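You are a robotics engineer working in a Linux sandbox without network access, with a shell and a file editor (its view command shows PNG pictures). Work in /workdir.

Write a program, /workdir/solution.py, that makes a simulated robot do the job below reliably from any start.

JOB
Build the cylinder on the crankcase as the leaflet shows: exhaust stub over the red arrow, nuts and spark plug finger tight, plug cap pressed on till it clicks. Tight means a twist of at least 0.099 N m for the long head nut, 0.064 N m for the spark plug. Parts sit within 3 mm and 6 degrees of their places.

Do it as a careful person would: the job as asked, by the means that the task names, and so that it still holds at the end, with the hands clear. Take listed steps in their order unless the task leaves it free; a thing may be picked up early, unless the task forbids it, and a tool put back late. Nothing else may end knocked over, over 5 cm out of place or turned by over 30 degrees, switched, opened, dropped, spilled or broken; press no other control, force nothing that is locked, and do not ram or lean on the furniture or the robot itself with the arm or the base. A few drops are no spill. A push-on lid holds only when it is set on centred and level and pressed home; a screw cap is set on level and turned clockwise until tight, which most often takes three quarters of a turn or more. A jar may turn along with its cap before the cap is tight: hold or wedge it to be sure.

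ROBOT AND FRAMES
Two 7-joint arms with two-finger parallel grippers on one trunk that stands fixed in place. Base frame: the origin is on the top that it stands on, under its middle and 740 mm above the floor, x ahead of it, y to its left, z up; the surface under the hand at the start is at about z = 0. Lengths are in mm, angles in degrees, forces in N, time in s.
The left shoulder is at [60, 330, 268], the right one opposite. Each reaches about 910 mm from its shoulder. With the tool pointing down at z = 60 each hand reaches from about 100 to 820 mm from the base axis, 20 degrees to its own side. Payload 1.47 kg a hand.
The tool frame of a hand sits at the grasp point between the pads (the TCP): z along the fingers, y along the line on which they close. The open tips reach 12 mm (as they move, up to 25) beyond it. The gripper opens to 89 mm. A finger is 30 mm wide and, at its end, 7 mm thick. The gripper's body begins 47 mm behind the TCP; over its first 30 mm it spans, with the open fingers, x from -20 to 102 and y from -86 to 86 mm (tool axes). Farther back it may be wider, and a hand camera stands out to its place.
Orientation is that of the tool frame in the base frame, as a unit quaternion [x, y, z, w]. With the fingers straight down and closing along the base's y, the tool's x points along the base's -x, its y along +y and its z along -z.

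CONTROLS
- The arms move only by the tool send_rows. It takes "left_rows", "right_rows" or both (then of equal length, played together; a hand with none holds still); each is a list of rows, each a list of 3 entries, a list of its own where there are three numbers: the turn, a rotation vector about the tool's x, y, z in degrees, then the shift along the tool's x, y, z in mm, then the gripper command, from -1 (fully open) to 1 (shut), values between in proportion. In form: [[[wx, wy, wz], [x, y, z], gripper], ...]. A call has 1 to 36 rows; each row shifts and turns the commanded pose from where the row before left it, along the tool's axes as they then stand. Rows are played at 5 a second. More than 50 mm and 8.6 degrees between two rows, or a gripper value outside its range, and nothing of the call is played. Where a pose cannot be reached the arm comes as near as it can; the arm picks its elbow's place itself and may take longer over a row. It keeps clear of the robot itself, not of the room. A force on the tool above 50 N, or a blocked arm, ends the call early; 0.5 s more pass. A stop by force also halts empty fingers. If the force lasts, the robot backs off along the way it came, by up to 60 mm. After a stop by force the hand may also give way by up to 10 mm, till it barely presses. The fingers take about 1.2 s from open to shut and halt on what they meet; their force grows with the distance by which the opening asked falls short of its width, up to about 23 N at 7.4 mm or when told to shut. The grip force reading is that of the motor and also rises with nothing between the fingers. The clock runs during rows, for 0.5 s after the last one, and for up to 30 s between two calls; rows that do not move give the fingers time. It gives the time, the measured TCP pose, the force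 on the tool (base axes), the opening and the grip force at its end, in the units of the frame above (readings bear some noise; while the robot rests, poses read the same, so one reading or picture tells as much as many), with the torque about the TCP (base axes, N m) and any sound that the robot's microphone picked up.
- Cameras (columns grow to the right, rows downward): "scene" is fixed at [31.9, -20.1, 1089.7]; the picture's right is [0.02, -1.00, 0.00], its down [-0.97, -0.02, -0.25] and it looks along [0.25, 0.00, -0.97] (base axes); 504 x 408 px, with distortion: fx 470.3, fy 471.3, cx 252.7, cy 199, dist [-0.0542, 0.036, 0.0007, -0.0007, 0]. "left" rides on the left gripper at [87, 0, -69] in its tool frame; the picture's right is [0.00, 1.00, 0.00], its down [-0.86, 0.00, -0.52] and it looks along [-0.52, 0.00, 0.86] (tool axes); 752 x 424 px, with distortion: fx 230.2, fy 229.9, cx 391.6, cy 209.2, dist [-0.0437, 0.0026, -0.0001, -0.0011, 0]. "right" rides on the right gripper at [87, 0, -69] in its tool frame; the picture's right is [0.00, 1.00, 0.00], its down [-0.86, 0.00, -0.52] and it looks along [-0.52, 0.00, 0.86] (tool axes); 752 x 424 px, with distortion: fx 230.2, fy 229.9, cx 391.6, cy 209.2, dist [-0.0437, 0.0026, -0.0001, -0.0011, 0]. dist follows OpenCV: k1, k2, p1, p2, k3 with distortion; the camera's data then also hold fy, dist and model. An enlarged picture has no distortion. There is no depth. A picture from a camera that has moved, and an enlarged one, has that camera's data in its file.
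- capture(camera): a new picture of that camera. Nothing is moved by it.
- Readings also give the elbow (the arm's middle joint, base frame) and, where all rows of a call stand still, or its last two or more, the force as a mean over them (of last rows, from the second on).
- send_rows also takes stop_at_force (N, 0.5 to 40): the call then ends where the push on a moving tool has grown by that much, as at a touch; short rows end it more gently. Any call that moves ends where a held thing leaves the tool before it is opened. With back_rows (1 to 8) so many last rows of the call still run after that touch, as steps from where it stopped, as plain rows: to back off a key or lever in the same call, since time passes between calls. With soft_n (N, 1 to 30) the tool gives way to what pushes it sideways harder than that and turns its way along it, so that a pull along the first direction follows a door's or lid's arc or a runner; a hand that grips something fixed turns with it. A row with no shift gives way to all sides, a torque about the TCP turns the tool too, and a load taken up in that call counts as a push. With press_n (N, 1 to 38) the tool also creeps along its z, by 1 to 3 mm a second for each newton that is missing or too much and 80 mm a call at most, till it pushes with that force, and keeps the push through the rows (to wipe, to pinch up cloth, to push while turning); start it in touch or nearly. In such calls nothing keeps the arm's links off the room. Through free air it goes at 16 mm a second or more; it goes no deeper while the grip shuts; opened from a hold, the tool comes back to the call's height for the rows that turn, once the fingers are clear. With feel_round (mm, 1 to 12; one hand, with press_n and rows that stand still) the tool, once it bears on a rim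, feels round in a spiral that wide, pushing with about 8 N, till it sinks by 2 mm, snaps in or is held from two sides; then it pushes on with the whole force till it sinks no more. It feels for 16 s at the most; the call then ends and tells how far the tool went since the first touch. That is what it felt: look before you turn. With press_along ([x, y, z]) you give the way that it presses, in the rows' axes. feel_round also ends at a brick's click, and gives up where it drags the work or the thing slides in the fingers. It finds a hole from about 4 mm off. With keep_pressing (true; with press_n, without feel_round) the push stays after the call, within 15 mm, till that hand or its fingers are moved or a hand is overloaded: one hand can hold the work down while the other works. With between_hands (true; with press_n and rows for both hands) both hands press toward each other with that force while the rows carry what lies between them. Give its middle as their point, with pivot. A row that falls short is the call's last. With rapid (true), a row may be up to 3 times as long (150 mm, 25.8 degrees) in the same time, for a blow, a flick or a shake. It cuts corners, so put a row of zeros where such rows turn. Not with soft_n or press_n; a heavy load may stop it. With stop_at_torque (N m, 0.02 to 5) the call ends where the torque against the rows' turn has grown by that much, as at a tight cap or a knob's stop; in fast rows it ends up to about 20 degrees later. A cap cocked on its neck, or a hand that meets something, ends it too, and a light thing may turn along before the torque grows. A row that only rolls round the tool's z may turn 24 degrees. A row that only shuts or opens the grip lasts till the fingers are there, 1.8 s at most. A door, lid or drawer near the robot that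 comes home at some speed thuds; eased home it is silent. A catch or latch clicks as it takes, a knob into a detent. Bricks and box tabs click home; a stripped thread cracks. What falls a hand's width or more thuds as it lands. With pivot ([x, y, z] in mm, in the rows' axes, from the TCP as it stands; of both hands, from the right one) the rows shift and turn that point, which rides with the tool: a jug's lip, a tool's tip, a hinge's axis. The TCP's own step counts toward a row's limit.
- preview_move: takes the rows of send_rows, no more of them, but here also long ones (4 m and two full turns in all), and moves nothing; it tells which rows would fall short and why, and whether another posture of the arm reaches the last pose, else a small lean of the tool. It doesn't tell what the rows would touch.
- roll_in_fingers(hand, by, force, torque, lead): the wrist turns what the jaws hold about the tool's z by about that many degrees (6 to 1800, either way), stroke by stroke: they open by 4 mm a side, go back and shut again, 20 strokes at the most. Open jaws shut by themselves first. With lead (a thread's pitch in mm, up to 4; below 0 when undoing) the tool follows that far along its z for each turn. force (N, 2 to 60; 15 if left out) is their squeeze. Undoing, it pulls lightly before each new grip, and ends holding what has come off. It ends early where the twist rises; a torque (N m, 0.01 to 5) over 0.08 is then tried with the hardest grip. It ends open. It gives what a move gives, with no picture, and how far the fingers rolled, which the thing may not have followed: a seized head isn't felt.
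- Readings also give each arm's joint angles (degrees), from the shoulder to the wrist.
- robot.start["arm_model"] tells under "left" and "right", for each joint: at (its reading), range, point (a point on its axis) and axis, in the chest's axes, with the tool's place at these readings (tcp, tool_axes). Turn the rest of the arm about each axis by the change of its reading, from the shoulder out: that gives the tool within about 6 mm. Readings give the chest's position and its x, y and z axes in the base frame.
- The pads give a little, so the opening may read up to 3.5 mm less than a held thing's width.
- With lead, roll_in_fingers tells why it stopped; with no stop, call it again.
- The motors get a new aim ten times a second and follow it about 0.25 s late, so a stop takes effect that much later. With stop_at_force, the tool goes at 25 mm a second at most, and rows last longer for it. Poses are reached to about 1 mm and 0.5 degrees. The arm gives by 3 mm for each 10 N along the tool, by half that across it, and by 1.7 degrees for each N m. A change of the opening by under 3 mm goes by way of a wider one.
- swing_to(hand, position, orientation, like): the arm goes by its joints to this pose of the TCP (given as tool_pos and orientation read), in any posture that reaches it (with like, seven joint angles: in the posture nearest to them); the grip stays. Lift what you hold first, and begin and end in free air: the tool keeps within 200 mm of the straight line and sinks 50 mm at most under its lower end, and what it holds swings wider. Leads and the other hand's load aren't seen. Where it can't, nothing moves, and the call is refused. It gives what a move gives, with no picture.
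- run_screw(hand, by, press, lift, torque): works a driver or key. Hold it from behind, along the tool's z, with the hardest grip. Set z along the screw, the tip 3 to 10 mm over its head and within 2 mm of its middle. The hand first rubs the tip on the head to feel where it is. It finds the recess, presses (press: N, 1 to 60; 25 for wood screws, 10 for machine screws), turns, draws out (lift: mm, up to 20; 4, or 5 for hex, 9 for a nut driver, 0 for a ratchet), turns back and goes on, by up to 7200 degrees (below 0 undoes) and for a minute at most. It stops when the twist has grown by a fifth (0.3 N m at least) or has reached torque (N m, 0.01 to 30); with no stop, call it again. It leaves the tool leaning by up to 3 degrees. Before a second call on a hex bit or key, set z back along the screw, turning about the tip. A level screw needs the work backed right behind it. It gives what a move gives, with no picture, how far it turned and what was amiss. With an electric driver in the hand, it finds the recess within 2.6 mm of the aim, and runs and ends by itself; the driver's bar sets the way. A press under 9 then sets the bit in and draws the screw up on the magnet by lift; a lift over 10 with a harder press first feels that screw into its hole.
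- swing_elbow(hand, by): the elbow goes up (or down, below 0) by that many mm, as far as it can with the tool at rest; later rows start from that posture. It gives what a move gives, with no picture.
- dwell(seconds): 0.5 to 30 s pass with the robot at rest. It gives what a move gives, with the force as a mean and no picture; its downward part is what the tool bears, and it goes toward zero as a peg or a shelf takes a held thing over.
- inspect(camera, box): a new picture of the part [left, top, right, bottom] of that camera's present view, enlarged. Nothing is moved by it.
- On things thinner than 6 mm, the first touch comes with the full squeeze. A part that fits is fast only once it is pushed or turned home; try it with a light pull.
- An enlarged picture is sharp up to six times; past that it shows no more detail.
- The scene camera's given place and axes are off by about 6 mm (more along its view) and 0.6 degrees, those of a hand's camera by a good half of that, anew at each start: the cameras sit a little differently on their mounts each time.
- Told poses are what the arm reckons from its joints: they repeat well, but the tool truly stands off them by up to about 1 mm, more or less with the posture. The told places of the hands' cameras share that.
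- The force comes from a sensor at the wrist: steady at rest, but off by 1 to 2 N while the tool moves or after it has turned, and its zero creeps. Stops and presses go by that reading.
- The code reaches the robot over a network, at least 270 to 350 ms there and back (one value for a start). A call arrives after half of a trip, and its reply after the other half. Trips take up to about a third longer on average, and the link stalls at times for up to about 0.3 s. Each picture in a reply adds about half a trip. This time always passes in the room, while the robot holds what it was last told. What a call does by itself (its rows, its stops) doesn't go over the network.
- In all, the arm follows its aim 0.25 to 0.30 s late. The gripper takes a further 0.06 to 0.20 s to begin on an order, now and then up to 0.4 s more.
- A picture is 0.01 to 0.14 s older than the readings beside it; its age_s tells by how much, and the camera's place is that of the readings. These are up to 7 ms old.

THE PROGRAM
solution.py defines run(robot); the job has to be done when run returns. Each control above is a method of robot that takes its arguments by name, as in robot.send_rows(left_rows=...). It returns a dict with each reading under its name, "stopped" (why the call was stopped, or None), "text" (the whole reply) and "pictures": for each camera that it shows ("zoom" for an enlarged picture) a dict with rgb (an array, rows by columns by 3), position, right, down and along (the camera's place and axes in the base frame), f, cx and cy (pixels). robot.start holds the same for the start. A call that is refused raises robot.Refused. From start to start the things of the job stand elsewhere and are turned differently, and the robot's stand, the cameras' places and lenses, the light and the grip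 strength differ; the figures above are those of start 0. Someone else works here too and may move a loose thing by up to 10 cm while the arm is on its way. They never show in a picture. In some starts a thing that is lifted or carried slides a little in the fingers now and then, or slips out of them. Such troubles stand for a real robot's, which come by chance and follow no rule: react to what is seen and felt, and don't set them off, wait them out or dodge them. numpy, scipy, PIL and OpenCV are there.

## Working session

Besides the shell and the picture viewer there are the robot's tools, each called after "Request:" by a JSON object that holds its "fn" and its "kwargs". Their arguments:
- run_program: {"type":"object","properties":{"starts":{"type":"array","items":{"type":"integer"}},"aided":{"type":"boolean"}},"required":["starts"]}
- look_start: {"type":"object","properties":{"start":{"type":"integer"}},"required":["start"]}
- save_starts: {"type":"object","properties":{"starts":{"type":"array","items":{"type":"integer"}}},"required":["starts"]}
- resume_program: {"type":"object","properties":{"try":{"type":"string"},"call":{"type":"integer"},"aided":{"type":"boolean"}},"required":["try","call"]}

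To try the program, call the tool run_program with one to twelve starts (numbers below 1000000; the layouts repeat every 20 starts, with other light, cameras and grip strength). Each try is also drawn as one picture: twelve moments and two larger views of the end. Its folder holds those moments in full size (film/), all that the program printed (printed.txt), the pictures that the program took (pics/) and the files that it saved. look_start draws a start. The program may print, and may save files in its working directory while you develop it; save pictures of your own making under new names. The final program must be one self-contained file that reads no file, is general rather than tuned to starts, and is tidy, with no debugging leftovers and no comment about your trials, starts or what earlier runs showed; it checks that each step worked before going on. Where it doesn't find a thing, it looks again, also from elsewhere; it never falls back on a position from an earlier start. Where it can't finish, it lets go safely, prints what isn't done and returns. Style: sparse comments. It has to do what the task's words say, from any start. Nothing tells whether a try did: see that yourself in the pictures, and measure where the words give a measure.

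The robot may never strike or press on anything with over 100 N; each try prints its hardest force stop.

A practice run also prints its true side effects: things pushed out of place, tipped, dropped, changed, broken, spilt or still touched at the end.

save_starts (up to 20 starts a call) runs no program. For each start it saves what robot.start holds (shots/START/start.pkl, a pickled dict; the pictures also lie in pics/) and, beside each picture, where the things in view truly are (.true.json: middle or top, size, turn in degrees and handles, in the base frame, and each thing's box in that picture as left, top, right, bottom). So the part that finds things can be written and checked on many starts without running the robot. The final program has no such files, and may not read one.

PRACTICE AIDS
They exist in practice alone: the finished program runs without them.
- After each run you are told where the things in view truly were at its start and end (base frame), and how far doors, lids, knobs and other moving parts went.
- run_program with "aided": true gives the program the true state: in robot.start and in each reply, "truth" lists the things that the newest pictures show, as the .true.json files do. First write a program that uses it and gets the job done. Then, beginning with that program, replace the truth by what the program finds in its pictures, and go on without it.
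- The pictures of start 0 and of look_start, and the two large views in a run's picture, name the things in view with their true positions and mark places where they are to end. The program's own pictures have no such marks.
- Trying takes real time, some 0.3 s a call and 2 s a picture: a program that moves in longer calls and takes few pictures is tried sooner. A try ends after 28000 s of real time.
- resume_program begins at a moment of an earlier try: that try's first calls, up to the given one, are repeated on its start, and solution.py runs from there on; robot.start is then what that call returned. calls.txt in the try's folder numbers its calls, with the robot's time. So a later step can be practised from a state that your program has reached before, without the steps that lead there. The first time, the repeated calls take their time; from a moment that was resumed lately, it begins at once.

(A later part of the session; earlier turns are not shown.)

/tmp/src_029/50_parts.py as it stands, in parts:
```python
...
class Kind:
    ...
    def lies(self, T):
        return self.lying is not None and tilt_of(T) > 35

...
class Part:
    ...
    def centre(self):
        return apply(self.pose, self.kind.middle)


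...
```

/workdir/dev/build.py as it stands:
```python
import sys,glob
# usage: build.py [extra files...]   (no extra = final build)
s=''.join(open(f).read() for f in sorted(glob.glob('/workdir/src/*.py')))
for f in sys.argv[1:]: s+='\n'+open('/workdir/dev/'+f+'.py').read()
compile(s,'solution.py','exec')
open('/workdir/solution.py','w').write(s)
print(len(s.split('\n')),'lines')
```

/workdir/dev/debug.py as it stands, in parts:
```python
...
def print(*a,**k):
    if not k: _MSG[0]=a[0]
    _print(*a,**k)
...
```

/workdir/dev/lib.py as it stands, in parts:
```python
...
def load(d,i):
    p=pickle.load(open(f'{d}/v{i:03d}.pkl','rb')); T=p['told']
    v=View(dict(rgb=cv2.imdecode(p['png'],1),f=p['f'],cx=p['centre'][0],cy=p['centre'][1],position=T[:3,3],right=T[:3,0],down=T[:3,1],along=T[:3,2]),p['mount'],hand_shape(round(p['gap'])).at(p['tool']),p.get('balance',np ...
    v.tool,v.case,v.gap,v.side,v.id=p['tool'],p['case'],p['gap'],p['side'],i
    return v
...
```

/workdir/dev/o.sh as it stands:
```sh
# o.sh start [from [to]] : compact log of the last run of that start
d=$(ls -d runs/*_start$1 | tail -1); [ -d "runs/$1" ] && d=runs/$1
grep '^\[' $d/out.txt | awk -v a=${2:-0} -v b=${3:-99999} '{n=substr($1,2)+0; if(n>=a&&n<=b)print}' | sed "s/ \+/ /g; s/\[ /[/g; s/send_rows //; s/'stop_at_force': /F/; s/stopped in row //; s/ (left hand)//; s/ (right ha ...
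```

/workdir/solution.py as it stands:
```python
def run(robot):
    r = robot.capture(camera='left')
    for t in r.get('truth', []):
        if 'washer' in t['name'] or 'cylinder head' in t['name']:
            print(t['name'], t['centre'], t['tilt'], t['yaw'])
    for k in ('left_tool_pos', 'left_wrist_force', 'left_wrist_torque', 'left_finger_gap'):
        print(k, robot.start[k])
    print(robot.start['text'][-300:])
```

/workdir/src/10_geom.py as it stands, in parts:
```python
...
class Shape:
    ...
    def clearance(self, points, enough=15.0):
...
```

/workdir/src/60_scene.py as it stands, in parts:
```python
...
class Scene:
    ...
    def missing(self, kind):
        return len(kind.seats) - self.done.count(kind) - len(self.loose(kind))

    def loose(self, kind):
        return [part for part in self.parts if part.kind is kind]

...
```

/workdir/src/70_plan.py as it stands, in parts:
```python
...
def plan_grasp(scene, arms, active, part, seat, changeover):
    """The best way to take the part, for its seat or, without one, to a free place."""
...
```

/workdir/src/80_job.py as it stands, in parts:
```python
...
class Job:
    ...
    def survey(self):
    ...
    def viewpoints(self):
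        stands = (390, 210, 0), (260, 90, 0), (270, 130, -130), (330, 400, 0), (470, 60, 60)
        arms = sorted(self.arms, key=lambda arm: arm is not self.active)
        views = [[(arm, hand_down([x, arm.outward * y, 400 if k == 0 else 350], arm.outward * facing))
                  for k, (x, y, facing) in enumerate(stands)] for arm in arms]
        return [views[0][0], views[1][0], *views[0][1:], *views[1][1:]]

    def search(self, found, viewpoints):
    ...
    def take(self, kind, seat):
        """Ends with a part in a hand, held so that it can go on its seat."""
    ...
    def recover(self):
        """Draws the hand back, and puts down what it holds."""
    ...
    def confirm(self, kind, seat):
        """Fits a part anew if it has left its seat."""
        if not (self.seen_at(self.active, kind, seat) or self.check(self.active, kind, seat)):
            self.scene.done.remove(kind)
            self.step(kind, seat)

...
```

```bash
cat /tmp/all.txt
```

```text
0 sim 992 cpu 51 d:r8 d:r33 g:r29 barr:r1 g:l1 head:r5 l3 l9 l16 l23 n:l0 n:l27 n:lstand35/62 n:l5 n:rstand24/42 n:r2 plug:l1 cap:l7 []
1 sim 907 cpu 40 d:r8 d:rstand20/44 d:r8 g:r16 barr:r4 g:l1 head:r0 l11 l17 l24 l58 n:l19 n:l14 n:l17 n:r1 plug:r3 cap:r0 []
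2 sim 973 cpu 38 d:r20 d:l36 g:r22 barr:r1 g:l1 head:r5 r12 l13 l20 l29 n:l9 n:l9 n:r0 n:rstand37/65 n:r4 plug:r3 cap:rstand20/58 cap:r0 []
3 sim 946 cpu 40 d:r8 d:r9 g:l49 barr:l1 g:l1 head:r16 r5 r4 r10 l13 n:r6 n:r1 n:r4 n:rstand50/28 n:r1 plug:r3 cap:l18 []
4 sim 881 cpu 30 d:r8 d:r8 g:l49 barr:l2 g:l1 head:r19 r0 r0 r11 l11 n:l7 n:l1 n:l3 n:l23 plug:l2 cap:r0 []
5 sim 989 cpu 39 d:r8 d:rstand30/52 d:r8 g:r28 barr:r7 g:l1 head:r7 l7 l13 l20 l27 n:lstand19/51 n:l0 n:l12 n:l19 n:rstand19/53 n:r0 plug:l11 cap:r0 []
6 sim 907 cpu 34 d:l19 d:l8 g:r28 barr:r2 g:l1 head:r12 r0 r10 l10 l17 n:l13 n:r7 n:r1 n:r3 plug:r3 cap:r0 []
7 sim 1021 cpu 53 d:r27 d:l15 g:r28 barr:r8 g:l1 head:r11 r0 r10 l10 l17 n:l9 n:l11 n:r0 n:rstand50/45 n:r4 plug:rstand35/55 plug:r0 cap:r0 []
8 sim 952 cpu 45 d:rstand19/68 d:r8 d:l9 g:r22 barr:r1 g:l1 head:r7 l3 l9 l16 l23 n:l38 n:l1 n:l14 n:rstand19/48 n:r0 plug:r3 cap:r6 []
9 sim 1054 cpu 46 d:r12 d:r8 g:r28 barr:r5 g:l1 head:l10 l0 l3 l10 l22 n:l20 n:r0 n:rstand50/25 n:r4 n:rstand50/35 n:r0 plug:r38 cap:rshift35/81 cap:rstand24/4 cap:r0 []
10 sim 873 cpu 37 d:r9 d:r41 g:r28 barr:r12 g:l1 head:l5 l4 l7 l14 l21 n:l5 n:l29 n:l16 n:r6 plug:r3 cap:l21 []
11 sim 993 cpu 54 d:l30 d:l8 g:r28 barr:r8 g:l1 head:r12 r0 r10 l11 l22 n:r28 n:r3 n:r6 n:rshift19/107 n:rstand35/17 n:r0 plug:l20 cap:l13 []
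12 sim 895 cpu 29 d:r8 d:r8 g:r22 barr:r1 g:l1 head:r4 l3 l9 l16 l28 n:l4 n:l12 n:l10 n:l2 plug:r0 cap:l30 []
13 sim 989 cpu 36 d:r27 d:r11 g:r28 barr:r13 g:l1 head:r14 r5 r14 l13 l20 n:l4 n:l2 n:l12 n:r0 plug:r8 cap:lshift18/97 cap:lstand35/5 cap:l4 []
14 sim 869 cpu 33 d:r34 d:r8 g:r22 barr:r2 g:l1 head:l1 l3 l9 l16 l29 n:l10 n:l2 n:l16 n:r2 plug:l23 cap:l0 []
15 sim 915 cpu 35 d:r47 d:l28 g:r28 barr:r10 g:l1 head:r11 r4 r10 l14 l21 n:l7 n:l1 n:l10 n:r7 plug:r2 cap:r5 []
16 sim 1043 cpu 60 d:rstand37/60 d:r8 d:lstand20/101 d:l9 g:r23 barr:r6 g:l1 head:r5 l17 l22 l28 l33 n:l9 n:l8 n:l51 n:r0 plug:r3 cap:rshift0/86 cap:rstand35/0 cap:r14 []
17 sim 999 cpu 39 d:r8 d:l52 g:r29 barr:r8 g:l1 head:r11 r0 r10 l10 l17 n:l0 n:l1 n:r6 n:l38 plug:lshift0/73 plug:lstand35/1 plug:l1 cap:l0 []
18 sim 893 cpu 29 d:r8 d:r8 g:r28 barr:r8 g:l1 head:r12 r4 r10 l14 l21 n:l0 n:l2 n:r11 n:l9 plug:l9 cap:l0 []
19 sim 949 cpu 67 d:r14 d:r8 g:r16 barr:r0 g:l1 head:r0 l9 l16 l23 l54 n:l13 n:l7 n:r18 cap:rstand20/53 n:rstand30/31 n:r2 plug:r9 cap:r0 []
```

```bash
cd /workdir && python3 - <<'EOF'
import pickle,glob,numpy as np
for d in sorted(glob.glob('runs/027_start*')):
    last={}; out=[]
    for f in sorted(glob.glob(d+'/v*.pkl')):
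        v=pickle.load(open(f,'rb'))
        if not v['truth']: continue
        ws=[t for t in v['truth'] if 'washer' in t['name'] and 155<t['centre'][2]<167]
        ns=[t['centre'] for t in v['truth'] if 'nut' in t['name'] and 170<t['centre'][2]<180]
        cur={}
        c=[t for t in v['truth'] if 'crankcase' in t['name']]
        if not c: continue
        c=c[0]['centre']
        for t in ws:
            key=(t['centre'][0]>c[0],t['centre'][1]>c[1])
            if not any(np.hypot(n[0]-t['centre'][0],n[1]-t['centre'][1])<5 for n in ns): cur[key]=t['yaw']
        ch=[int(cur[k]-last[k]) for k in cur if k in last]
        if any(ch): out.append(f"{v['call']}:{ch}")
        last.update(cur)
    print(d[-3:],*out)
EOF
grep -n "^\[22[78] " runs/027_start235/out.txt | cut -c1-700
```

```text
220
221
223
227
228
229
231
233
235
236
237
239
134:[227 536s]   > send_rows {'stop_at_force': 4} ['stopped in row 8 (left hand): touch'] [271.5, 70.1, 205.6] [-2.0, 0.1, -0.6] 13.2
135:[228 541s]   > send_rows {'press_n': 3, 'press_along': [0.0015773091666082852, -0.0012310217480508822, 0.9999979983386211], 'feel_round': 3} ['the left tool went since the first touch: [-1.5, 0.6, -2.4]', 'stopped in row 4 (left hand): it sank and bears again, or is held from two sides'] [270.5, 70.4, 203.6] [1.1, -0.6, 0.1] 13.2
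136:[228 541s]  lowered [-30.3  29.2 172.7] y45 t0.5 [ 52.2 -25.6  -1.1 145.8  -0.6  59.3 -24.3]
```

```bash
cd /workdir && cat > dev/jolt.py <<'EOF'
import pickle,glob,numpy as np,sys
for d in sorted(glob.glob(f'runs/{sys.argv[1]}_start*')):
    last={}; out=[]
    for f in sorted(glob.glob(d+'/v*.pkl')):
        v=pickle.load(open(f,'rb'))
        if not v['truth'] or v['case'] is None: continue
        ws=[t for t in v['truth'] if 'washer' in t['name'] and 155<t['centre'][2]<167]
        ns=[t['centre'] for t in v['truth'] if 'nut' in t['name'] and 170<t['centre'][2]<180]
        cur={}
        c=v['case'][:3,3]
        for t in ws:
            key=(t['centre'][0]>c[0],t['centre'][1]>c[1])
            if not any(np.hypot(n[0]-t['centre'][0],n[1]-t['centre'][1])<5 for n in ns): cur[key]=t['yaw']
        ch=[int(cur[k]-last[k]) for k in cur if k in last]
        if any(ch): out.append(f"{v['call']}n{len(ns)}:{ch}")
        last.update(cur)
    print(d[-3:],*out)
EOF
python3 dev/jolt.py 027
```

```text
220
221
223
227
228 274n0:[0, 1, 0] 315n1:[-1, 0, 0]
229 272n2:[0, -1]
231
233 231n1:[0, 0, 1] 306n3:[1]
235 244n1:[1, -48, -2] 248n1:[0, 1, 0] 278n2:[1, 1] 309n3:[2, 0] 322n3:[1, 0] 347n4:[1] 366n4:[-6] 383n4:[1] 387n4:[1]
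236
237 337n0:[-3, -2, 17] 400n2:[-1, 0]
239 263n1:[0, -1, 0]
```

```bash
cd /workdir && W=330 sh dev/o.sh 237 300 345 | sed 's/press_along: [^}]*feel/feel/'; for s in 235 237; do grep -h "cal " runs/027_start$s/out.txt; done
```

```text
[301 723s] check v76 True 0.74 [-0.7 0.1 0. ] T[0.9 -0.1 0.2] y14 t0
[301 723s] == washer real 1275
[301 723s] plan left fit 25.16 [258.7 -198.5 38. ] y0 open 28 -> [329.3 68.7 185. ] y30
[306 740s] plan left fit 11.16 [258.7 -198.5 38. ] y0 open 28 -> [329.3 68.7 185. ] y30
[308 747s] rec washer v77 [258.7 -198.5 17.8] 1.0 [259.9 -200.4 17. ] T[0.1 0.4 0.2] y0 t0
[308 747s] plan left fit 10.17 [259.9 -200.4 38. ] y0 open 28 -> [329.3 68.7 185. ] y30
[312 758s] grasped 15.9 [0.3 0. 0.4] [48.8 27.6 23.6 102. -13.2 53.3 78.2]
[314 763s] hold v78 [36. 48. 87. 89. 87.] [0. -0.4 -2.5] [-0. -0.6 -0. ] 15.1 T[-0.3 0.3 -0.1] y11 t1
[316 767s] > {F2.5} [6: touch] [328.9 68.2 194.8] [0.2 0.7 -0.1] 15.1
[317 770s] > {press_n: 3 feel_round: 3} [the left tool went since the first touch: [-0.4 0.2 -5.1] 4: it sank and bears again or is held from two sides] [328.4 68.4 189.3] [-0.3 0.8 0.5] 14.9
[317 770s] lowered [28.3 29.3 170.4] y30 t0.1 [30.1 -16.2 13.7 139.8 4. 55.8 71. ]
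[320 773s] check v79 True 0.85 [-0. -0.2 0. ] T[-0.3 0.3 0.2] y4 t0
[320 773s] == washer real 1394
[321 773s] plan left fit 16.78 [258.4 -253.5 38. ] y0 open 28 -> [271.3 10.6 185. ] y15
[323 780s] rec washer v80 [258.4 -253.5 17.8] 1.0 [260.1 -255.4 17. ] T[-0.1 0.4 0.2] y0 t0
[324 780s] plan left fit 16.94 [260.1 -255.4 38. ] y-0 open 28 -> [271.3 10.6 185. ] y15
[329 792s] grasped 15.9 [-0.8 0. -0.1] [53. 37.4 23.7 87. -16.7 59. 81.1]
[331 796s] hold v81 [92. 93.] [-0.4 -0.4 -0. ] [-0. -0. -0.] 15.9 T[-0. 0.4 0.1] y15 t1
[333 800s] > {F2.5} [8: touch] [272.6 10.5 196.4] [-0.4 0.5 0.2] 15.9
[334 804s] > {press_n: 3 feel_round: 3} [the left tool went since the first touch: [-1.0 0.2 -7.2] 4: it sank and bears again or is held from two sides] [271.8 10.6 189.3] [-0.2 0.4 0.7] 15.9
[334 804s] lowered [-29.8 -29. 168.4] y15 t0.1 [35.9 -14.9 19.6 138.2 6. 55.8 66.7]
[337 808s] check v82 True 0.7 [-0.3 -0.4 0. ] T[-0.3 0.4 0.2] y15 t0
[337 808s] == nut real 1511
[338 808s] plan left fit 1.89 [176.3 -64.1 30.9] y-31 open 27 -> [271.3 68.6 196.5] y-15
[340 813s] rec nut v83 [176.3 -64.1 10. ] 0.88 [177. -63.5 0. ] y30 t0.0 T[-0. 0.5 -0. ] y-32 t0
[341 813s] plan left fit 1.31 [177. -63.5 30.9] y-30 open 27 -> [271.3 68.6 196.5] y-15
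[345 825s] grasped 13.2 [0.2 0. -0.1] [45. -1.1 28.5 139. 0.6 42.1 42.8]
[11 25s] cal left [-0.3 -4.3 -1.1] y0 t0.2 [300.2  40.8   0. ] y-0 t0.0
[30 63s] cal right [-0.7  1.9 -3.6] y0 t0.2 [299.3  40.    0. ] y0 t0.0
[11 26s] cal left [ 1.  -0.2  5.2] y-0 t0.1 [300.3  39.6   0. ] y0 t0.0
[30 64s] cal right [-0.8 -0.5 -3.1] y0 t0.1 [299.3  40.3   0. ] y-0 t0.0
```

```bash
cd /workdir
cat > dev/e12.py <<'EOF'
def _run(robot):
    job=Job(robot); job.survey(); sc=job.scene
    def hard(p):
        if not p.kind.lying: return False
        if p.kind.lies(p.pose) or ROBOT.clearance(p.centre[None],150)<60: return True
        try: return p.kind is dowel and plan_grasp(sc,job.arms,job.active,p,p.kind.seats[0],14).grip.use!='fit'
        except HemmedIn: return True
    todo=sorted(filter(hard,sc.parts),key=lambda p:STEPS.index(p.kind))
    for part in todo:
        job.choose=lambda k,part=part:part; sc.margin=MARGIN
        for k in range(3):
            try:
                log('== take',part.kind.name,part.pose)
                arm,goal=job.take(part.kind,part.kind.seats[0]); log('TAKEN'); job.recover(); break
            except (Trouble,robot.Refused) as e:
                log('FAIL',e); job.recover()
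                if part not in sc.parts:
                    job.search(lambda: sc.missing(part.kind)<=0,job.viewpoints())
                    if sc.missing(part.kind)>0: break
                    part=sc.loose(part.kind)[-1]; job.choose=lambda k,part=part:part
EOF
python3 dev/build.py debug e12; (python3 dev/rnd.py 0 60 drop > /tmp/r1.txt 2>&1 &) ; (python3 dev/rnd.py 0 60 move > /tmp/r2.txt 2>&1 &)
```

```text
2005 lines
```

Request:
{"fn": "run_program", "kwargs": {"starts": [260,262,263,265,267,268,269,271,273,276,277,279], "aided": true}}

```text
start 260: the program ran to its end; ended at 389 s after 183 calls; force stops 0; side effects: none; picture: runs/031_start260/film.png
truly, at the start (base frame, mm): green base gasket middle [233.0, 295.0, 18.0], turned -90.0 degrees; black cylinder barrel middle [359.0, 160.0, 43.0], turned -90.0 degrees; copper head gasket middle [360.0, 295.0, 18.0], turned -90.0 degrees; cylinder head middle [233.0, 173.0, 22.0], turned 122.0 degrees; hollow dowel middle [150.0, 40.0, 7.0], turned -176.0 degrees; hollow dowel middle [363.0, 17.0, 17.0], turned -82.0 degrees; head washer middle [210.0, -140.0, 18.0], turned -90.0 degrees; head washer middle [210.0, -195.0, 18.0], turned -90.0 degrees; head washer middle [210.0, -250.0, 18.0], turned -90.0 degrees; head washer middle [210.0, -305.0, 18.0], turned -90.0 degrees; long head nut middle [142.0, -271.0, 7.0], turned 82.0 degrees; long head nut middle [307.0, -322.0, 20.0], turned 155.0 degrees; long head nut middle [457.0, -356.0, 7.0], turned 87.0 degrees; long head nut middle [413.0, -17.0, 20.0], turned 122.0 degrees; spark plug middle [138.0, -126.0, 32.0], turned 120.0 degrees; red plug cap middle [332.0, -173.0, 38.0], turned 31.0 degrees
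truly, at the end (base frame, mm): green base gasket middle [233.0, 295.0, 18.0], turned -90.0 degrees; black cylinder barrel middle [359.0, 160.0, 43.0], turned -90.0 degrees; copper head gasket middle [360.0, 295.0, 18.0], turned -90.0 degrees; cylinder head middle [233.0, 173.0, 22.0], turned 122.0 degrees; hollow dowel middle [150.0, 40.0, 7.0], turned -176.0 degrees; hollow dowel middle [363.0, 17.0, 17.0], turned -82.0 degrees; head washer middle [210.0, -140.0, 18.0], turned -90.0 degrees; head washer middle [210.0, -195.0, 18.0], turned -90.0 degrees; head washer middle [210.0, -250.0, 18.0], turned -90.0 degrees; head washer middle [210.0, -305.0, 18.0], turned -90.0 degrees; long head nut middle [401.0, -371.0, 20.0], turned 150.0 degrees; long head nut middle [307.0, -322.0, 20.0], turned 155.0 degrees; long head nut middle [401.0, -161.0, 20.0], turned 120.0 degrees; long head nut middle [413.0, -17.0, 20.0], turned 122.0 degrees; spark plug middle [138.0, -126.0, 32.0], turned 120.0 degrees; red plug cap middle [332.0, -173.0, 38.0], turned 31.0 degrees

start 262: the program ran to its end; ended at 159 s after 72 calls; force stops 0; side effects: none; picture: runs/031_start262/film.png
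truly, at the start (base frame, mm): green base gasket middle [283.0, 295.0, 18.0], turned -90.0 degrees; black cylinder barrel middle [409.0, 160.0, 43.0], turned -90.0 degrees; copper head gasket middle [410.0, 295.0, 18.0], turned -90.0 degrees; cylinder head middle [237.0, 174.0, 22.0], turned 131.0 degrees; hollow dowel middle [224.0, -338.0, 17.0], turned -136.0 degrees; hollow dowel middle [273.0, -103.0, 17.0], turned -151.0 degrees; head washer middle [260.0, -140.0, 18.0], turned -90.0 degrees; head washer middle [260.0, -195.0, 18.0], turned -90.0 degrees; head washer middle [260.0, -250.0, 18.0], turned -90.0 degrees; head washer middle [260.0, -305.0, 18.0], turned -90.0 degrees; long head nut middle [356.0, -187.0, 20.0], turned 125.0 degrees; long head nut middle [473.0, -233.0, 20.0], turned 65.0 degrees; long head nut middle [163.0, -154.0, 10.0], turned -73.0 degrees; spark plug middle [413.0, -88.0, 42.0], turned 57.0 degrees; red plug cap middle [241.0, -382.0, 38.0], turned -178.0 degrees; cylinder leaflet middle [610.0, -13.0, 133.0], turned -92.0 degrees
truly, at the end (base frame, mm): green base gasket middle [283.0, 295.0, 18.0], turned -90.0 degrees; black cylinder barrel middle [409.0, 160.0, 43.0], turned -90.0 degrees; copper head gasket middle [410.0, 295.0, 18.0], turned -90.0 degrees; cylinder head middle [237.0, 174.0, 22.0], turned 131.0 degrees; hollow dowel middle [224.0, -338.0, 17.0], turned -136.0 degrees; hollow dowel middle [273.0, -103.0, 17.0], turned -151.0 degrees; head washer middle [260.0, -140.0, 18.0], turned -90.0 degrees; head washer middle [260.0, -195.0, 18.0], turned -90.0 degrees; head washer middle [260.0, -250.0, 18.0], turned -90.0 degrees; head washer middle [260.0, -305.0, 18.0], turned -90.0 degrees; long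 head nut middle [356.0, -187.0, 20.0], turned 125.0 degrees; long head nut middle [473.0, -233.0, 20.0], turned 65.0 degrees; long head nut middle [520.0, -370.0, 10.0], turned 0.0 degrees; long head nut middle [163.0, -154.0, 10.0], turned -73.0 degrees; spark plug middle [413.0, -88.0, 42.0], turned 57.0 degrees; red plug cap middle [241.0, -382.0, 38.0], turned -178.0 degrees

start 263: the program ran to its end; ended at 175 s after 82 calls; force stops 0; side effects: none; picture: runs/031_start263/film.png
truly, at the start (base frame, mm): green base gasket middle [283.0, 395.0, 18.0], turned -90.0 degrees; black cylinder barrel middle [409.0, 260.0, 43.0], turned -90.0 degrees; copper head gasket middle [410.0, 395.0, 18.0], turned -90.0 degrees; cylinder head middle [201.0, 249.0, 21.0], turned -115.0 degrees; hollow dowel middle [359.0, -11.0, 17.0], turned 50.0 degrees; hollow dowel middle [299.0, -144.0, 17.0], turned -46.0 degrees; head washer middle [260.0, -40.0, 18.0], turned -90.0 degrees; head washer middle [260.0, -95.0, 18.0], turned -90.0 degrees; head washer middle [260.0, -150.0, 18.0], turned -90.0 degrees; head washer middle [260.0, -205.0, 18.0], turned -90.0 degrees; long head nut middle [338.0, -269.0, 20.0], turned -109.0 degrees; long head nut middle [180.0, 164.0, 10.0], turned 56.0 degrees; long head nut middle [470.0, 67.0, 20.0], turned -131.0 degrees; long head nut middle [402.0, -319.0, 7.0], turned 76.0 degrees; spark plug middle [213.0, -66.0, 42.0], turned -105.0 degrees; red plug cap middle [290.0, -263.0, 38.0], turned -79.0 degrees
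truly, at the end (base frame, mm): green base gasket middle [283.0, 395.0, 18.0], turned -90.0 degrees; black cylinder barrel middle [409.0, 260.0, 43.0], turned -90.0 degrees; copper head gasket middle [410.0, 395.0, 18.0], turned -90.0 degrees; cylinder head middle [201.0, 249.0, 21.0], turned -115.0 degrees; hollow dowel middle [359.0, -11.0, 17.0], turned 50.0 degrees; hollow dowel middle [299.0, -144.0, 17.0], turned -46.0 degrees; head washer middle [260.0, -40.0, 18.0], turned -90.0 degrees; head washer middle [260.0, -95.0, 18.0], turned -90.0 degrees; head washer middle [260.0, -150.0, 18.0], turned -90.0 degrees; head washer middle [260.0, -205.0, 18.0], turned -90.0 degrees; long head nut middle [338.0, -269.0, 20.0], turned -109.0 degrees; long head nut middle [470.0, 67.0, 20.0], turned -131.0 degrees; long head nut middle [448.0, -59.0, 20.0], turned 120.0 degrees; spark plug middle [213.0, -66.0, 42.0], turned -105.0 degrees; red plug cap middle [290.0, -263.0, 38.0], turned -79.0 degrees; cylinder leaflet middle [625.0, -1.0, 133.0], turned -92.0 degrees

start 265: the program ran to its end; ended at 138 s after 54 calls; force stops 0; side effects: none; picture: runs/031_start265/film.png
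truly, at the start (base frame, mm): green base gasket middle [233.0, 295.0, 18.0], turned -90.0 degrees; black cylinder barrel middle [351.0, 176.0, 43.0], turned 103.0 degrees; copper head gasket middle [360.0, 295.0, 18.0], turned -90.0 degrees; cylinder head middle [204.0, 182.0, 22.0], turned 71.0 degrees; hollow dowel middle [408.0, -34.0, 17.0], turned 9.0 degrees; head washer middle [210.0, -140.0, 18.0], turned -90.0 degrees; head washer middle [210.0, -195.0, 18.0], turned -90.0 degrees; head washer middle [210.0, -250.0, 18.0], turned -90.0 degrees; head washer middle [210.0, -305.0, 18.0], turned -90.0 degrees; long head nut middle [274.0, -248.0, 20.0], turned -114.0 degrees; long head nut middle [229.0, -399.0, 20.0], turned 123.0 degrees; long head nut middle [304.0, -200.0, 20.0], turned 174.0 degrees; long head nut middle [342.0, 12.0, 20.0], turned -179.0 degrees; spark plug middle [117.0, -199.0, 32.0], turned 99.0 degrees; red plug cap middle [425.0, -295.0, 38.0], turned -11.0 degrees; cylinder leaflet middle [568.0, -26.0, 133.0], turned -87.0 degrees
truly, at the end (base frame, mm): green base gasket middle [233.0, 295.0, 18.0], turned -90.0 degrees; black cylinder barrel middle [351.0, 176.0, 43.0], turned 103.0 degrees; copper head gasket middle [360.0, 295.0, 18.0], turned -90.0 degrees; cylinder head middle [204.0, 182.0, 22.0], turned 71.0 degrees; hollow dowel middle [408.0, -34.0, 17.0], turned 9.0 degrees; hollow dowel middle [144.0, -163.0, 7.0], turned -71.0 degrees; head washer middle [210.0, -140.0, 18.0], turned -90.0 degrees; head washer middle [210.0, -195.0, 18.0], turned -90.0 degrees; head washer middle [210.0, -250.0, 18.0], turned -90.0 degrees; head washer middle [210.0, -305.0, 18.0], turned -90.0 degrees; long head nut middle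 [274.0, -248.0, 20.0], turned -114.0 degrees; long head nut middle [229.0, -399.0, 20.0], turned 123.0 degrees; long head nut middle [304.0, -200.0, 20.0], turned 174.0 degrees; long head nut middle [342.0, 12.0, 20.0], turned -179.0 degrees; spark plug middle [400.0, -100.0, 42.0], turned 120.0 degrees; red plug cap middle [425.0, -295.0, 38.0], turned -11.0 degrees

start 267: the program ran to its end; ended at 278 s after 133 calls; force stops 0; side effects: none; picture: runs/031_start267/film.png
truly, at the start (base frame, mm): green base gasket middle [283.0, 345.0, 18.0], turned -90.0 degrees; black cylinder barrel middle [409.0, 210.0, 43.0], turned -90.0 degrees; copper head gasket middle [410.0, 345.0, 18.0], turned -90.0 degrees; cylinder head middle [251.0, 217.0, 22.0], turned 177.0 degrees; hollow dowel middle [378.0, -153.0, 17.0], turned 55.0 degrees; hollow dowel middle [172.0, -140.0, 7.0], turned -74.0 degrees; head washer middle [260.0, -90.0, 18.0], turned -90.0 degrees; head washer middle [260.0, -145.0, 18.0], turned -90.0 degrees; head washer middle [260.0, -200.0, 18.0], turned -90.0 degrees; head washer middle [260.0, -255.0, 18.0], turned -90.0 degrees; long head nut middle [297.0, -187.0, 20.0], turned 141.0 degrees; long head nut middle [353.0, -241.0, 20.0], turned 90.0 degrees; long head nut middle [412.0, 26.0, 20.0], turned 95.0 degrees; long head nut middle [262.0, -374.0, 7.0], turned -5.0 degrees; spark plug middle [150.0, -109.0, 9.0], turned -1.0 degrees; red plug cap middle [457.0, -321.0, 38.0], turned 6.0 degrees
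truly, at the end (base frame, mm): green base gasket middle [283.0, 345.0, 18.0], turned -90.0 degrees; black cylinder barrel middle [409.0, 210.0, 43.0], turned -90.0 degrees; copper head gasket middle [410.0, 345.0, 18.0], turned -90.0 degrees; cylinder head middle [251.0, 217.0, 22.0], turned 177.0 degrees; hollow dowel middle [378.0, -153.0, 17.0], turned 55.0 degrees; hollow dowel middle [172.0, -140.0, 7.0], turned -74.0 degrees; head washer middle [260.0, -90.0, 18.0], turned -90.0 degrees; head washer middle [260.0, -145.0, 18.0], turned -90.0 degrees; head washer middle [260.0, -200.0, 18.0], turned -90.0 degrees; head washer middle [260.0, -255.0, 18.0], turned -90.0 degrees; long head nut middle [297.0, -187.0, 20.0], turned 141.0 degrees; long head nut middle [353.0, -241.0, 20.0], turned 90.0 degrees; long head nut middle [412.0, 26.0, 20.0], turned 95.0 degrees; long head nut middle [343.0, -320.0, 20.0], turned 60.0 degrees; spark plug middle [416.0, 100.0, 42.0], turned 89.0 degrees; red plug cap middle [457.0, -321.0, 38.0], turned 6.0 degrees

start 268: the program ran to its end; ended at 142 s after 54 calls; force stops 0; side effects: none; picture: runs/031_start268/film.png
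truly, at the start (base frame, mm): green base gasket middle [233.0, 295.0, 18.0], turned -90.0 degrees; black cylinder barrel middle [359.0, 160.0, 43.0], turned -90.0 degrees; copper head gasket middle [360.0, 295.0, 18.0], turned -90.0 degrees; cylinder head middle [199.0, 182.0, 22.0], turned 69.0 degrees; hollow dowel middle [130.0, -126.0, 7.0], turned -21.0 degrees; hollow dowel middle [444.0, 59.0, 7.0], turned -173.0 degrees; head washer middle [210.0, -140.0, 18.0], turned -90.0 degrees; head washer middle [210.0, -195.0, 18.0], turned -90.0 degrees; head washer middle [210.0, -250.0, 18.0], turned -90.0 degrees; head washer middle [210.0, -305.0, 18.0], turned -90.0 degrees; long head nut middle [124.0, 7.0, 10.0], turned 168.0 degrees; long head nut middle [273.0, -415.0, 10.0], turned -22.0 degrees; long head nut middle [330.0, -182.0, 20.0], turned 92.0 degrees; long head nut middle [428.0, -46.0, 20.0], turned 48.0 degrees; spark plug middle [381.0, 16.0, 42.0], turned 50.0 degrees; red plug cap middle [305.0, -117.0, 38.0], turned -178.0 degrees
truly, at the end (base frame, mm): green base gasket middle [233.0, 295.0, 18.0], turned -90.0 degrees; black cylinder barrel middle [359.0, 160.0, 43.0], turned -90.0 degrees; copper head gasket middle [360.0, 295.0, 18.0], turned -90.0 degrees; cylinder head middle [199.0, 182.0, 22.0], turned 69.0 degrees; hollow dowel middle [130.0, -126.0, 7.0], turned -21.0 degrees; hollow dowel middle [444.0, 59.0, 7.0], turned -173.0 degrees; head washer middle [210.0, -140.0, 18.0], turned -90.0 degrees; head washer middle [210.0, -195.0, 18.0], turned -90.0 degrees; head washer middle [210.0, -250.0, 18.0], turned -90.0 degrees; head washer middle [210.0, -305.0, 18.0], turned -90.0 degrees; long head nut middle [124.0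, 7.0, 10.0], turned 168.0 degrees; long head nut middle [273.0, -415.0, 10.0], turned -22.0 degrees; long head nut middle [330.0, -182.0, 20.0], turned 92.0 degrees; long head nut middle [428.0, -46.0, 20.0], turned 48.0 degrees; spark plug middle [381.0, 16.0, 42.0], turned 50.0 degrees; red plug cap middle [305.0, -117.0, 38.0], turned -178.0 degrees

start 269: the program ran to its end; ended at 400 s after 204 calls; force stops 0; side effects: none; picture: runs/031_start269/film.png
truly, at the start (base frame, mm): green base gasket middle [283.0, 345.0, 18.0], turned -90.0 degrees; black cylinder barrel middle [437.0, 187.0, 43.0], turned -76.0 degrees; copper head gasket middle [410.0, 345.0, 18.0], turned -90.0 degrees; cylinder head middle [275.0, 210.0, 22.0], turned -90.0 degrees; hollow dowel middle [169.0, 117.0, 7.0], turned 162.0 degrees; head washer middle [260.0, -90.0, 18.0], turned -90.0 degrees; head washer middle [260.0, -145.0, 18.0], turned -90.0 degrees; head washer middle [260.0, -200.0, 18.0], turned -90.0 degrees; head washer middle [260.0, -255.0, 18.0], turned -90.0 degrees; long head nut middle [421.0, -332.0, 20.0], turned 100.0 degrees; long head nut middle [504.0, -168.0, 7.0], turned -91.0 degrees; long head nut middle [179.0, -248.0, 10.0], turned -99.0 degrees; long head nut middle [501.0, -110.0, 7.0], turned -86.0 degrees; spark plug middle [302.0, -305.0, 42.0], turned -23.0 degrees; red plug cap middle [287.0, -381.0, 10.0], turned -3.0 degrees; crankcase stand middle [300.0, 40.0, 93.0], turned -90.0 degrees
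truly, at the end (base frame, mm): green base gasket middle [283.0, 345.0, 18.0], turned -90.0 degrees; black cylinder barrel middle [437.0, 187.0, 43.0], turned -76.0 degrees; copper head gasket middle [410.0, 345.0, 18.0], turned -90.0 degrees; cylinder head middle [275.0, 210.0, 22.0], turned -90.0 degrees; hollow dowel middle [162.0, -61.0, 7.0], turned 28.0 degrees; head washer middle [260.0, -90.0, 18.0], turned -90.0 degrees; head washer middle [260.0, -145.0, 18.0], turned -90.0 degrees; head washer middle [260.0, -200.0, 18.0], turned -90.0 degrees; head washer middle [260.0, -255.0, 18.0], turned -90.0 degrees; long head nut middle [421.0, -332.0, 20.0], turned 100.0 degrees; long head nut middle [450.0, 71.0, 20.0], turned -120.0 degrees; long head nut middle [179.0, -248.0, 10.0], turned -99.0 degrees; long head nut middle [451.0, -48.0, 20.0], turned 180.0 degrees; spark plug middle [302.0, -305.0, 42.0], turned -23.0 degrees; red plug cap middle [521.0, -319.0, 28.0], turned 176.0 degrees; cylinder leaflet middle [627.0, 12.0, 133.0], turned -90.0 degrees

start 271: the program ran to its end; ended at 325 s after 141 calls; force stops 0; side effects: none; picture: runs/031_start271/film.png
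truly, at the start (base frame, mm): green base gasket middle [283.0, 345.0, 18.0], turned -90.0 degrees; black cylinder barrel middle [442.0, 190.0, 43.0], turned -12.0 degrees; copper head gasket middle [410.0, 345.0, 18.0], turned -90.0 degrees; cylinder head middle [196.0, 221.0, 20.0], turned 164.0 degrees; hollow dowel middle [322.0, -92.0, 17.0], turned 162.0 degrees; hollow dowel middle [292.0, -292.0, 17.0], turned 8.0 degrees; head washer middle [260.0, -90.0, 18.0], turned -90.0 degrees; head washer middle [260.0, -145.0, 18.0], turned -90.0 degrees; head washer middle [260.0, -200.0, 18.0], turned -90.0 degrees; head washer middle [260.0, -255.0, 18.0], turned -90.0 degrees; long head nut middle [242.0, 138.0, 20.0], turned -38.0 degrees; long head nut middle [442.0, 53.0, 20.0], turned -50.0 degrees; long head nut middle [489.0, -295.0, 10.0], turned -62.0 degrees; long head nut middle [198.0, -146.0, 7.0], turned -46.0 degrees; spark plug middle [223.0, -279.0, 42.0], turned -40.0 degrees; red plug cap middle [222.0, -218.0, 38.0], turned -160.0 degrees
truly, at the end (base frame, mm): green base gasket middle [283.0, 345.0, 18.0], turned -90.0 degrees; black cylinder barrel middle [442.0, 190.0, 43.0], turned -12.0 degrees; copper head gasket middle [410.0, 345.0, 18.0], turned -90.0 degrees; cylinder head middle [196.0, 221.0, 20.0], turned 164.0 degrees; hollow dowel middle [322.0, -92.0, 17.0], turned 162.0 degrees; hollow dowel middle [292.0, -292.0, 17.0], turned 8.0 degrees; head washer middle [260.0, -90.0, 18.0], turned -90.0 degrees; head washer middle [260.0, -145.0, 18.0], turned -90.0 degrees; head washer middle [260.0, -200.0, 18.0], turned -90.0 degrees; head washer middle [260.0, -255.0, 18.0], turned -90.0 degrees; long head nut middle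 [242.0, 138.0, 20.0], turned -38.0 degrees; long head nut middle [442.0, 53.0, 20.0], turned -50.0 degrees; long head nut middle [489.0, -295.0, 10.0], turned -62.0 degrees; long head nut middle [450.0, -111.0, 20.0], turned 30.0 degrees; spark plug middle [223.0, -279.0, 42.0], turned -40.0 degrees; red plug cap middle [222.0, -218.0, 38.0], turned -160.0 degrees

start 273: the program ran to its end; ended at 240 s after 107 calls; force stops 0; side effects: none; picture: runs/031_start273/film.png
truly, at the start (base frame, mm): green base gasket middle [283.0, 345.0, 18.0], turned -90.0 degrees; black cylinder barrel middle [362.0, 206.0, 43.0], turned -1.0 degrees; copper head gasket middle [410.0, 345.0, 18.0], turned -90.0 degrees; cylinder head middle [205.0, 228.0, 21.0], turned -102.0 degrees; hollow dowel middle [413.0, -367.0, 7.0], turned 56.0 degrees; hollow dowel middle [491.0, -269.0, 7.0], turned -39.0 degrees; head washer middle [260.0, -90.0, 18.0], turned -90.0 degrees; head washer middle [260.0, -145.0, 18.0], turned -90.0 degrees; head washer middle [260.0, -200.0, 18.0], turned -90.0 degrees; head washer middle [260.0, -255.0, 18.0], turned -90.0 degrees; long head nut middle [421.0, 87.0, 20.0], turned -61.0 degrees; long head nut middle [433.0, -194.0, 20.0], turned 41.0 degrees; long head nut middle [465.0, -54.0, 20.0], turned 134.0 degrees; long head nut middle [365.0, -281.0, 20.0], turned -70.0 degrees; spark plug middle [411.0, 46.0, 42.0], turned 36.0 degrees; red plug cap middle [182.0, -307.0, 10.0], turned 92.0 degrees
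truly, at the end (base frame, mm): green base gasket middle [283.0, 345.0, 18.0], turned -90.0 degrees; black cylinder barrel middle [362.0, 206.0, 43.0], turned -1.0 degrees; copper head gasket middle [410.0, 345.0, 18.0], turned -90.0 degrees; cylinder head middle [205.0, 228.0, 21.0], turned -102.0 degrees; hollow dowel middle [413.0, -367.0, 7.0], turned 56.0 degrees; hollow dowel middle [491.0, -269.0, 7.0], turned -39.0 degrees; head washer middle [260.0, -90.0, 18.0], turned -90.0 degrees; head washer middle [260.0, -145.0, 18.0], turned -90.0 degrees; head washer middle [260.0, -200.0, 18.0], turned -90.0 degrees; head washer middle [260.0, -255.0, 18.0], turned -90.0 degrees; long head nut middle [421.0, 87.0, 20.0], turned -61.0 degrees; long head nut middle [433.0, -194.0, 20.0], turned 41.0 degrees; long head nut middle [465.0, -54.0, 20.0], turned 134.0 degrees; long head nut middle [365.0, -281.0, 20.0], turned -70.0 degrees; spark plug middle [411.0, 46.0, 42.0], turned 36.0 degrees; red plug cap middle [452.0, -109.0, 38.0], turned 19.0 degrees

start 276: the program ran to its end; ended at 430 s after 183 calls; force stops 0; side effects: none; picture: runs/031_start276/film.png
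truly, at the start (base frame, mm): green base gasket middle [233.0, 295.0, 18.0], turned -90.0 degrees; black cylinder barrel middle [279.0, 140.0, 43.0], turned 10.0 degrees; copper head gasket middle [360.0, 295.0, 18.0], turned -90.0 degrees; cylinder head middle [123.0, 155.0, 18.0], turned -19.0 degrees; hollow dowel middle [112.0, -264.0, 7.0], turned -139.0 degrees; hollow dowel middle [171.0, -334.0, 17.0], turned -108.0 degrees; head washer middle [210.0, -140.0, 18.0], turned -90.0 degrees; head washer middle [210.0, -195.0, 18.0], turned -90.0 degrees; head washer middle [210.0, -250.0, 18.0], turned -90.0 degrees; head washer middle [210.0, -305.0, 18.0], turned -90.0 degrees; long head nut middle [413.0, -344.0, 20.0], turned -100.0 degrees; long head nut middle [261.0, -358.0, 20.0], turned 162.0 degrees; long head nut middle [411.0, -174.0, 20.0], turned 110.0 degrees; long head nut middle [258.0, -191.0, 20.0], turned 89.0 degrees; spark plug middle [388.0, -111.0, 42.0], turned -83.0 degrees; red plug cap middle [456.0, -21.0, 21.0], turned 155.0 degrees
truly, at the end (base frame, mm): green base gasket middle [233.0, 295.0, 18.0], turned -90.0 degrees; black cylinder barrel middle [279.0, 140.0, 43.0], turned 10.0 degrees; copper head gasket middle [360.0, 295.0, 18.0], turned -90.0 degrees; cylinder head middle [123.0, 155.0, 18.0], turned -19.0 degrees; hollow dowel middle [399.0, 109.0, 17.0], turned -140.0 degrees; hollow dowel middle [365.0, -39.0, 17.0], turned -48.0 degrees; head washer middle [210.0, -140.0, 18.0], turned -90.0 degrees; head washer middle [210.0, -195.0, 18.0], turned -90.0 degrees; head washer middle [210.0, -250.0, 18.0], turned -90.0 degrees; head washer middle [210.0, -305.0, 18.0], turned -90.0 degrees; long head nut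 middle [413.0, -344.0, 20.0], turned -100.0 degrees; long head nut middle [261.0, -358.0, 20.0], turned 162.0 degrees; long head nut middle [411.0, -174.0, 20.0], turned 110.0 degrees; long head nut middle [258.0, -191.0, 20.0], turned 89.0 degrees; spark plug middle [388.0, -111.0, 42.0], turned -83.0 degrees; red plug cap middle [400.0, 20.0, 38.0], turned -102.0 degrees

start 277: the program ran to its end; ended at 348 s after 149 calls; force stops 0; side effects: none; picture: runs/031_start277/film.png
truly, at the start (base frame, mm): green base gasket middle [283.0, 345.0, 18.0], turned -90.0 degrees; black cylinder barrel middle [409.0, 210.0, 43.0], turned -90.0 degrees; copper head gasket middle [410.0, 345.0, 18.0], turned -90.0 degrees; cylinder head middle [172.0, 201.0, 17.0], turned -88.0 degrees; hollow dowel middle [356.0, -301.0, 17.0], turned -68.0 degrees; hollow dowel middle [204.0, -119.0, 7.0], turned -100.0 degrees; head washer middle [260.0, -90.0, 18.0], turned -90.0 degrees; head washer middle [260.0, -145.0, 18.0], turned -90.0 degrees; head washer middle [260.0, -200.0, 18.0], turned -90.0 degrees; head washer middle [260.0, -255.0, 18.0], turned -90.0 degrees; long head nut middle [196.0, -301.0, 10.0], turned -105.0 degrees; long head nut middle [451.0, 103.0, 20.0], turned 112.0 degrees; long head nut middle [342.0, -331.0, 20.0], turned 0.0 degrees; long head nut middle [177.0, -63.0, 10.0], turned -122.0 degrees; spark plug middle [513.0, -167.0, 16.0], turned 149.0 degrees; red plug cap middle [223.0, -82.0, 38.0], turned 151.0 degrees
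truly, at the end (base frame, mm): green base gasket middle [283.0, 345.0, 18.0], turned -90.0 degrees; black cylinder barrel middle [409.0, 210.0, 43.0], turned -90.0 degrees; copper head gasket middle [410.0, 345.0, 18.0], turned -90.0 degrees; cylinder head middle [172.0, 201.0, 17.0], turned -88.0 degrees; hollow dowel middle [356.0, -301.0, 17.0], turned -68.0 degrees; hollow dowel middle [345.0, -111.0, 17.0], turned -70.0 degrees; head washer middle [260.0, -90.0, 18.0], turned -90.0 degrees; head washer middle [260.0, -145.0, 18.0], turned -90.0 degrees; head washer middle [260.0, -200.0, 18.0], turned -90.0 degrees; head washer middle [260.0, -255.0, 18.0], turned -90.0 degrees; long head nut middle [196.0, -301.0, 10.0], turned -105.0 degrees; long head nut middle [451.0, 103.0, 20.0], turned 112.0 degrees; long head nut middle [342.0, -331.0, 20.0], turned 0.0 degrees; long head nut middle [177.0, -63.0, 10.0], turned -122.0 degrees; spark plug middle [450.0, 10.0, 42.0], turned 90.0 degrees; red plug cap middle [223.0, -82.0, 38.0], turned 151.0 degrees

start 279: the program ran to its end; ended at 233 s after 97 calls; force stops 0; side effects: none; picture: runs/031_start279/film.png
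truly, at the start (base frame, mm): green base gasket middle [283.0, 245.0, 18.0], turned -90.0 degrees; black cylinder barrel middle [409.0, 110.0, 43.0], turned -90.0 degrees; copper head gasket middle [410.0, 245.0, 18.0], turned -90.0 degrees; cylinder head middle [205.0, 111.0, 21.0], turned 108.0 degrees; hollow dowel middle [452.0, -36.0, 17.0], turned -155.0 degrees; hollow dowel middle [349.0, -199.0, 17.0], turned 10.0 degrees; head washer middle [260.0, -190.0, 18.0], turned -90.0 degrees; head washer middle [260.0, -245.0, 18.0], turned -90.0 degrees; head washer middle [260.0, -300.0, 18.0], turned -90.0 degrees; head washer middle [260.0, -355.0, 18.0], turned -90.0 degrees; long head nut middle [491.0, 24.0, 10.0], turned 45.0 degrees; long head nut middle [190.0, -390.0, 7.0], turned -80.0 degrees; long head nut middle [425.0, -228.0, 20.0], turned 104.0 degrees; long head nut middle [421.0, -305.0, 20.0], turned 28.0 degrees; spark plug middle [354.0, -167.0, 42.0], turned -168.0 degrees; red plug cap middle [212.0, -422.0, 38.0], turned -51.0 degrees
truly, at the end (base frame, mm): green base gasket middle [283.0, 245.0, 18.0], turned -90.0 degrees; black cylinder barrel middle [409.0, 110.0, 43.0], turned -90.0 degrees; copper head gasket middle [410.0, 245.0, 18.0], turned -90.0 degrees; cylinder head middle [205.0, 111.0, 21.0], turned 108.0 degrees; hollow dowel middle [452.0, -36.0, 17.0], turned -155.0 degrees; hollow dowel middle [349.0, -199.0, 17.0], turned 10.0 degrees; head washer middle [260.0, -190.0, 18.0], turned -90.0 degrees; head washer middle [260.0, -245.0, 18.0], turned -90.0 degrees; head washer middle [260.0, -300.0, 18.0], turned -90.0 degrees; head washer middle [260.0, -355.0, 18.0], turned -90.0 degrees; long head nut middle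 [491.0, 24.0, 10.0], turned 45.0 degrees; long head nut middle [449.0, -151.0, 20.0], turned -90.0 degrees; long head nut middle [425.0, -228.0, 20.0], turned 104.0 degrees; long head nut middle [421.0, -305.0, 20.0], turned 28.0 degrees; spark plug middle [354.0, -167.0, 42.0], turned -168.0 degrees; red plug cap middle [343.0, -421.0, 38.0], turned -22.0 degrees
```

```bash
cd /workdir; cat /tmp/r1.txt /tmp/r2.txt; for s in 260 262 263 265 267 268 269 271 273 276 277 279; do echo "-- $s"; W=130 sh dev/o.sh $s | grep -E "== take|TAKEN|FAIL|REFUSED|SHORT|end|Error"; done
```

```text
22 15 washer [381.   3.  11.] [ 81. -37.]  no hand can get at the
move 0 of 60
-- 260
[39 76s] == take nut [446.7 -355.4 5.6] y87 t90.7 az-3
[80 167s] TAKEN
[84 179s] == take nut [131.9 -268.9 5.9] y81 t90.0 az-9
[114 252s] REFUSED swing_to it found no way there; nothing moved
[115 252s] REFUSED swing_to it found no way there; nothing moved
[116 252s] REFUSED swing_to it found no way there; nothing moved
[117 255s] SHORT [373.9 -369. 114.6] y-3 t125.0 az-3 at [308.6 -340.4 121.7] y-19 t158.2 az0 [78.6 53.6 -5.3 57.8 -18.8 64.5 65.5]
[117 255s] FAIL the left arm fell short
[118 255s] REFUSED swing_to it found no way there; nothing moved
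[126 273s] == take nut [408.5 -371.7 16.4] y-99 t90.0 az171
[127 273s] REFUSED swing_to it found no way there; nothing moved
[179 378s] TAKEN
[183 389s] end real 671
-- 262
[38 75s] == take nut [177.9 -334.5 -0. ] y31 t0.0
[68 148s] TAKEN
[72 159s] end real 322
-- 263
[38 77s] == take nut [397.6 -309.8 5.8] y14 t89.9 az-76
[78 164s] TAKEN
[82 175s] end real 356
-- 265
[40 75s] == take spark plug [115.6 -197.8 0. ] y6 t0.0
[50 126s] TAKEN
[54 138s] end real 285
-- 267
[39 76s] == take nut [262.9 -364.4 6.2] y-5 t90.4 az-95
[80 168s] TAKEN
[84 178s] == take spark plug [179. -108.7 14. ] y-91 t98.6 az179
[129 268s] TAKEN
[133 278s] end real 510
-- 268
[39 77s] == take dowel [444.4 59.2 0. ]
[41 100s] FAIL the dowel is not where it was seen
[44 106s] == take dowel [442.5 57.4 -0. ]
[46 117s] FAIL the dowel is not where it was seen
[49 123s] == take dowel [442.5 57.2 -0. ]
[51 135s] FAIL the dowel is not where it was seen
[54 141s] end real 306
-- 269
[41 74s] == take nut [490. -112.5 6.8] y94 t89.9 az4
[82 165s] TAKEN
[86 175s] == take nut [494.2 -166.6 5.4] y89 t88.1 az-1
[128 252s] TAKEN
[132 262s] == take plug cap [289.4 -352.8 10.8] y-3 t90.2 az-93
[200 389s] TAKEN
[204 400s] end real 660
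-- 271
[51 123s] == take nut [188.8 -151.4 6.1] y134 t92.2 az44
[82 206s] FAIL the fingers missed the nut
[93 224s] == take nut [435.8 -89. 16.8] y44 t89.8 az-46
[137 314s] TAKEN
[141 325s] end real 582
-- 273
[43 79s] == take plug cap [208. -306.2 9.3] y-88 t88.9 az-178
[103 228s] TAKEN
[107 239s] end real 455
-- 276
[39 76s] == take dowel [110.3 -260.4 -0. ]
[71 180s] TAKEN
[75 192s] == take dowel [169. -330.9 10. ]
[115 276s] TAKEN
[119 289s] == take plug cap [431.5 -21.8 6.9] y89 t65.7 az-1
[140 342s] FAIL the plug cap is not where it was seen
[149 356s] == take plug cap [364.5 30.5 20.4] y179 t89.7 az89
[179 419s] TAKEN
[183 430s] end real 755
-- 277
[50 112s] == take dowel [203.3 -107.9 5.3] y-17 t89.9 az-107
[63 168s] TAKEN
[67 178s] == take spark plug [482.4 -166.2 5.6] y109 t71.8 az1
[93 242s] FAIL the spark plug is not where it was seen
[102 256s] == take spark plug [437.4 0.5 23.2] y24 t98.1 az-66
[145 338s] TAKEN
[149 348s] end real 625
-- 279
[38 76s] == take nut [176.9 -389.9 6.1] y100 t90.3 az10
[93 221s] TAKEN
[97 233s] end real 491
```

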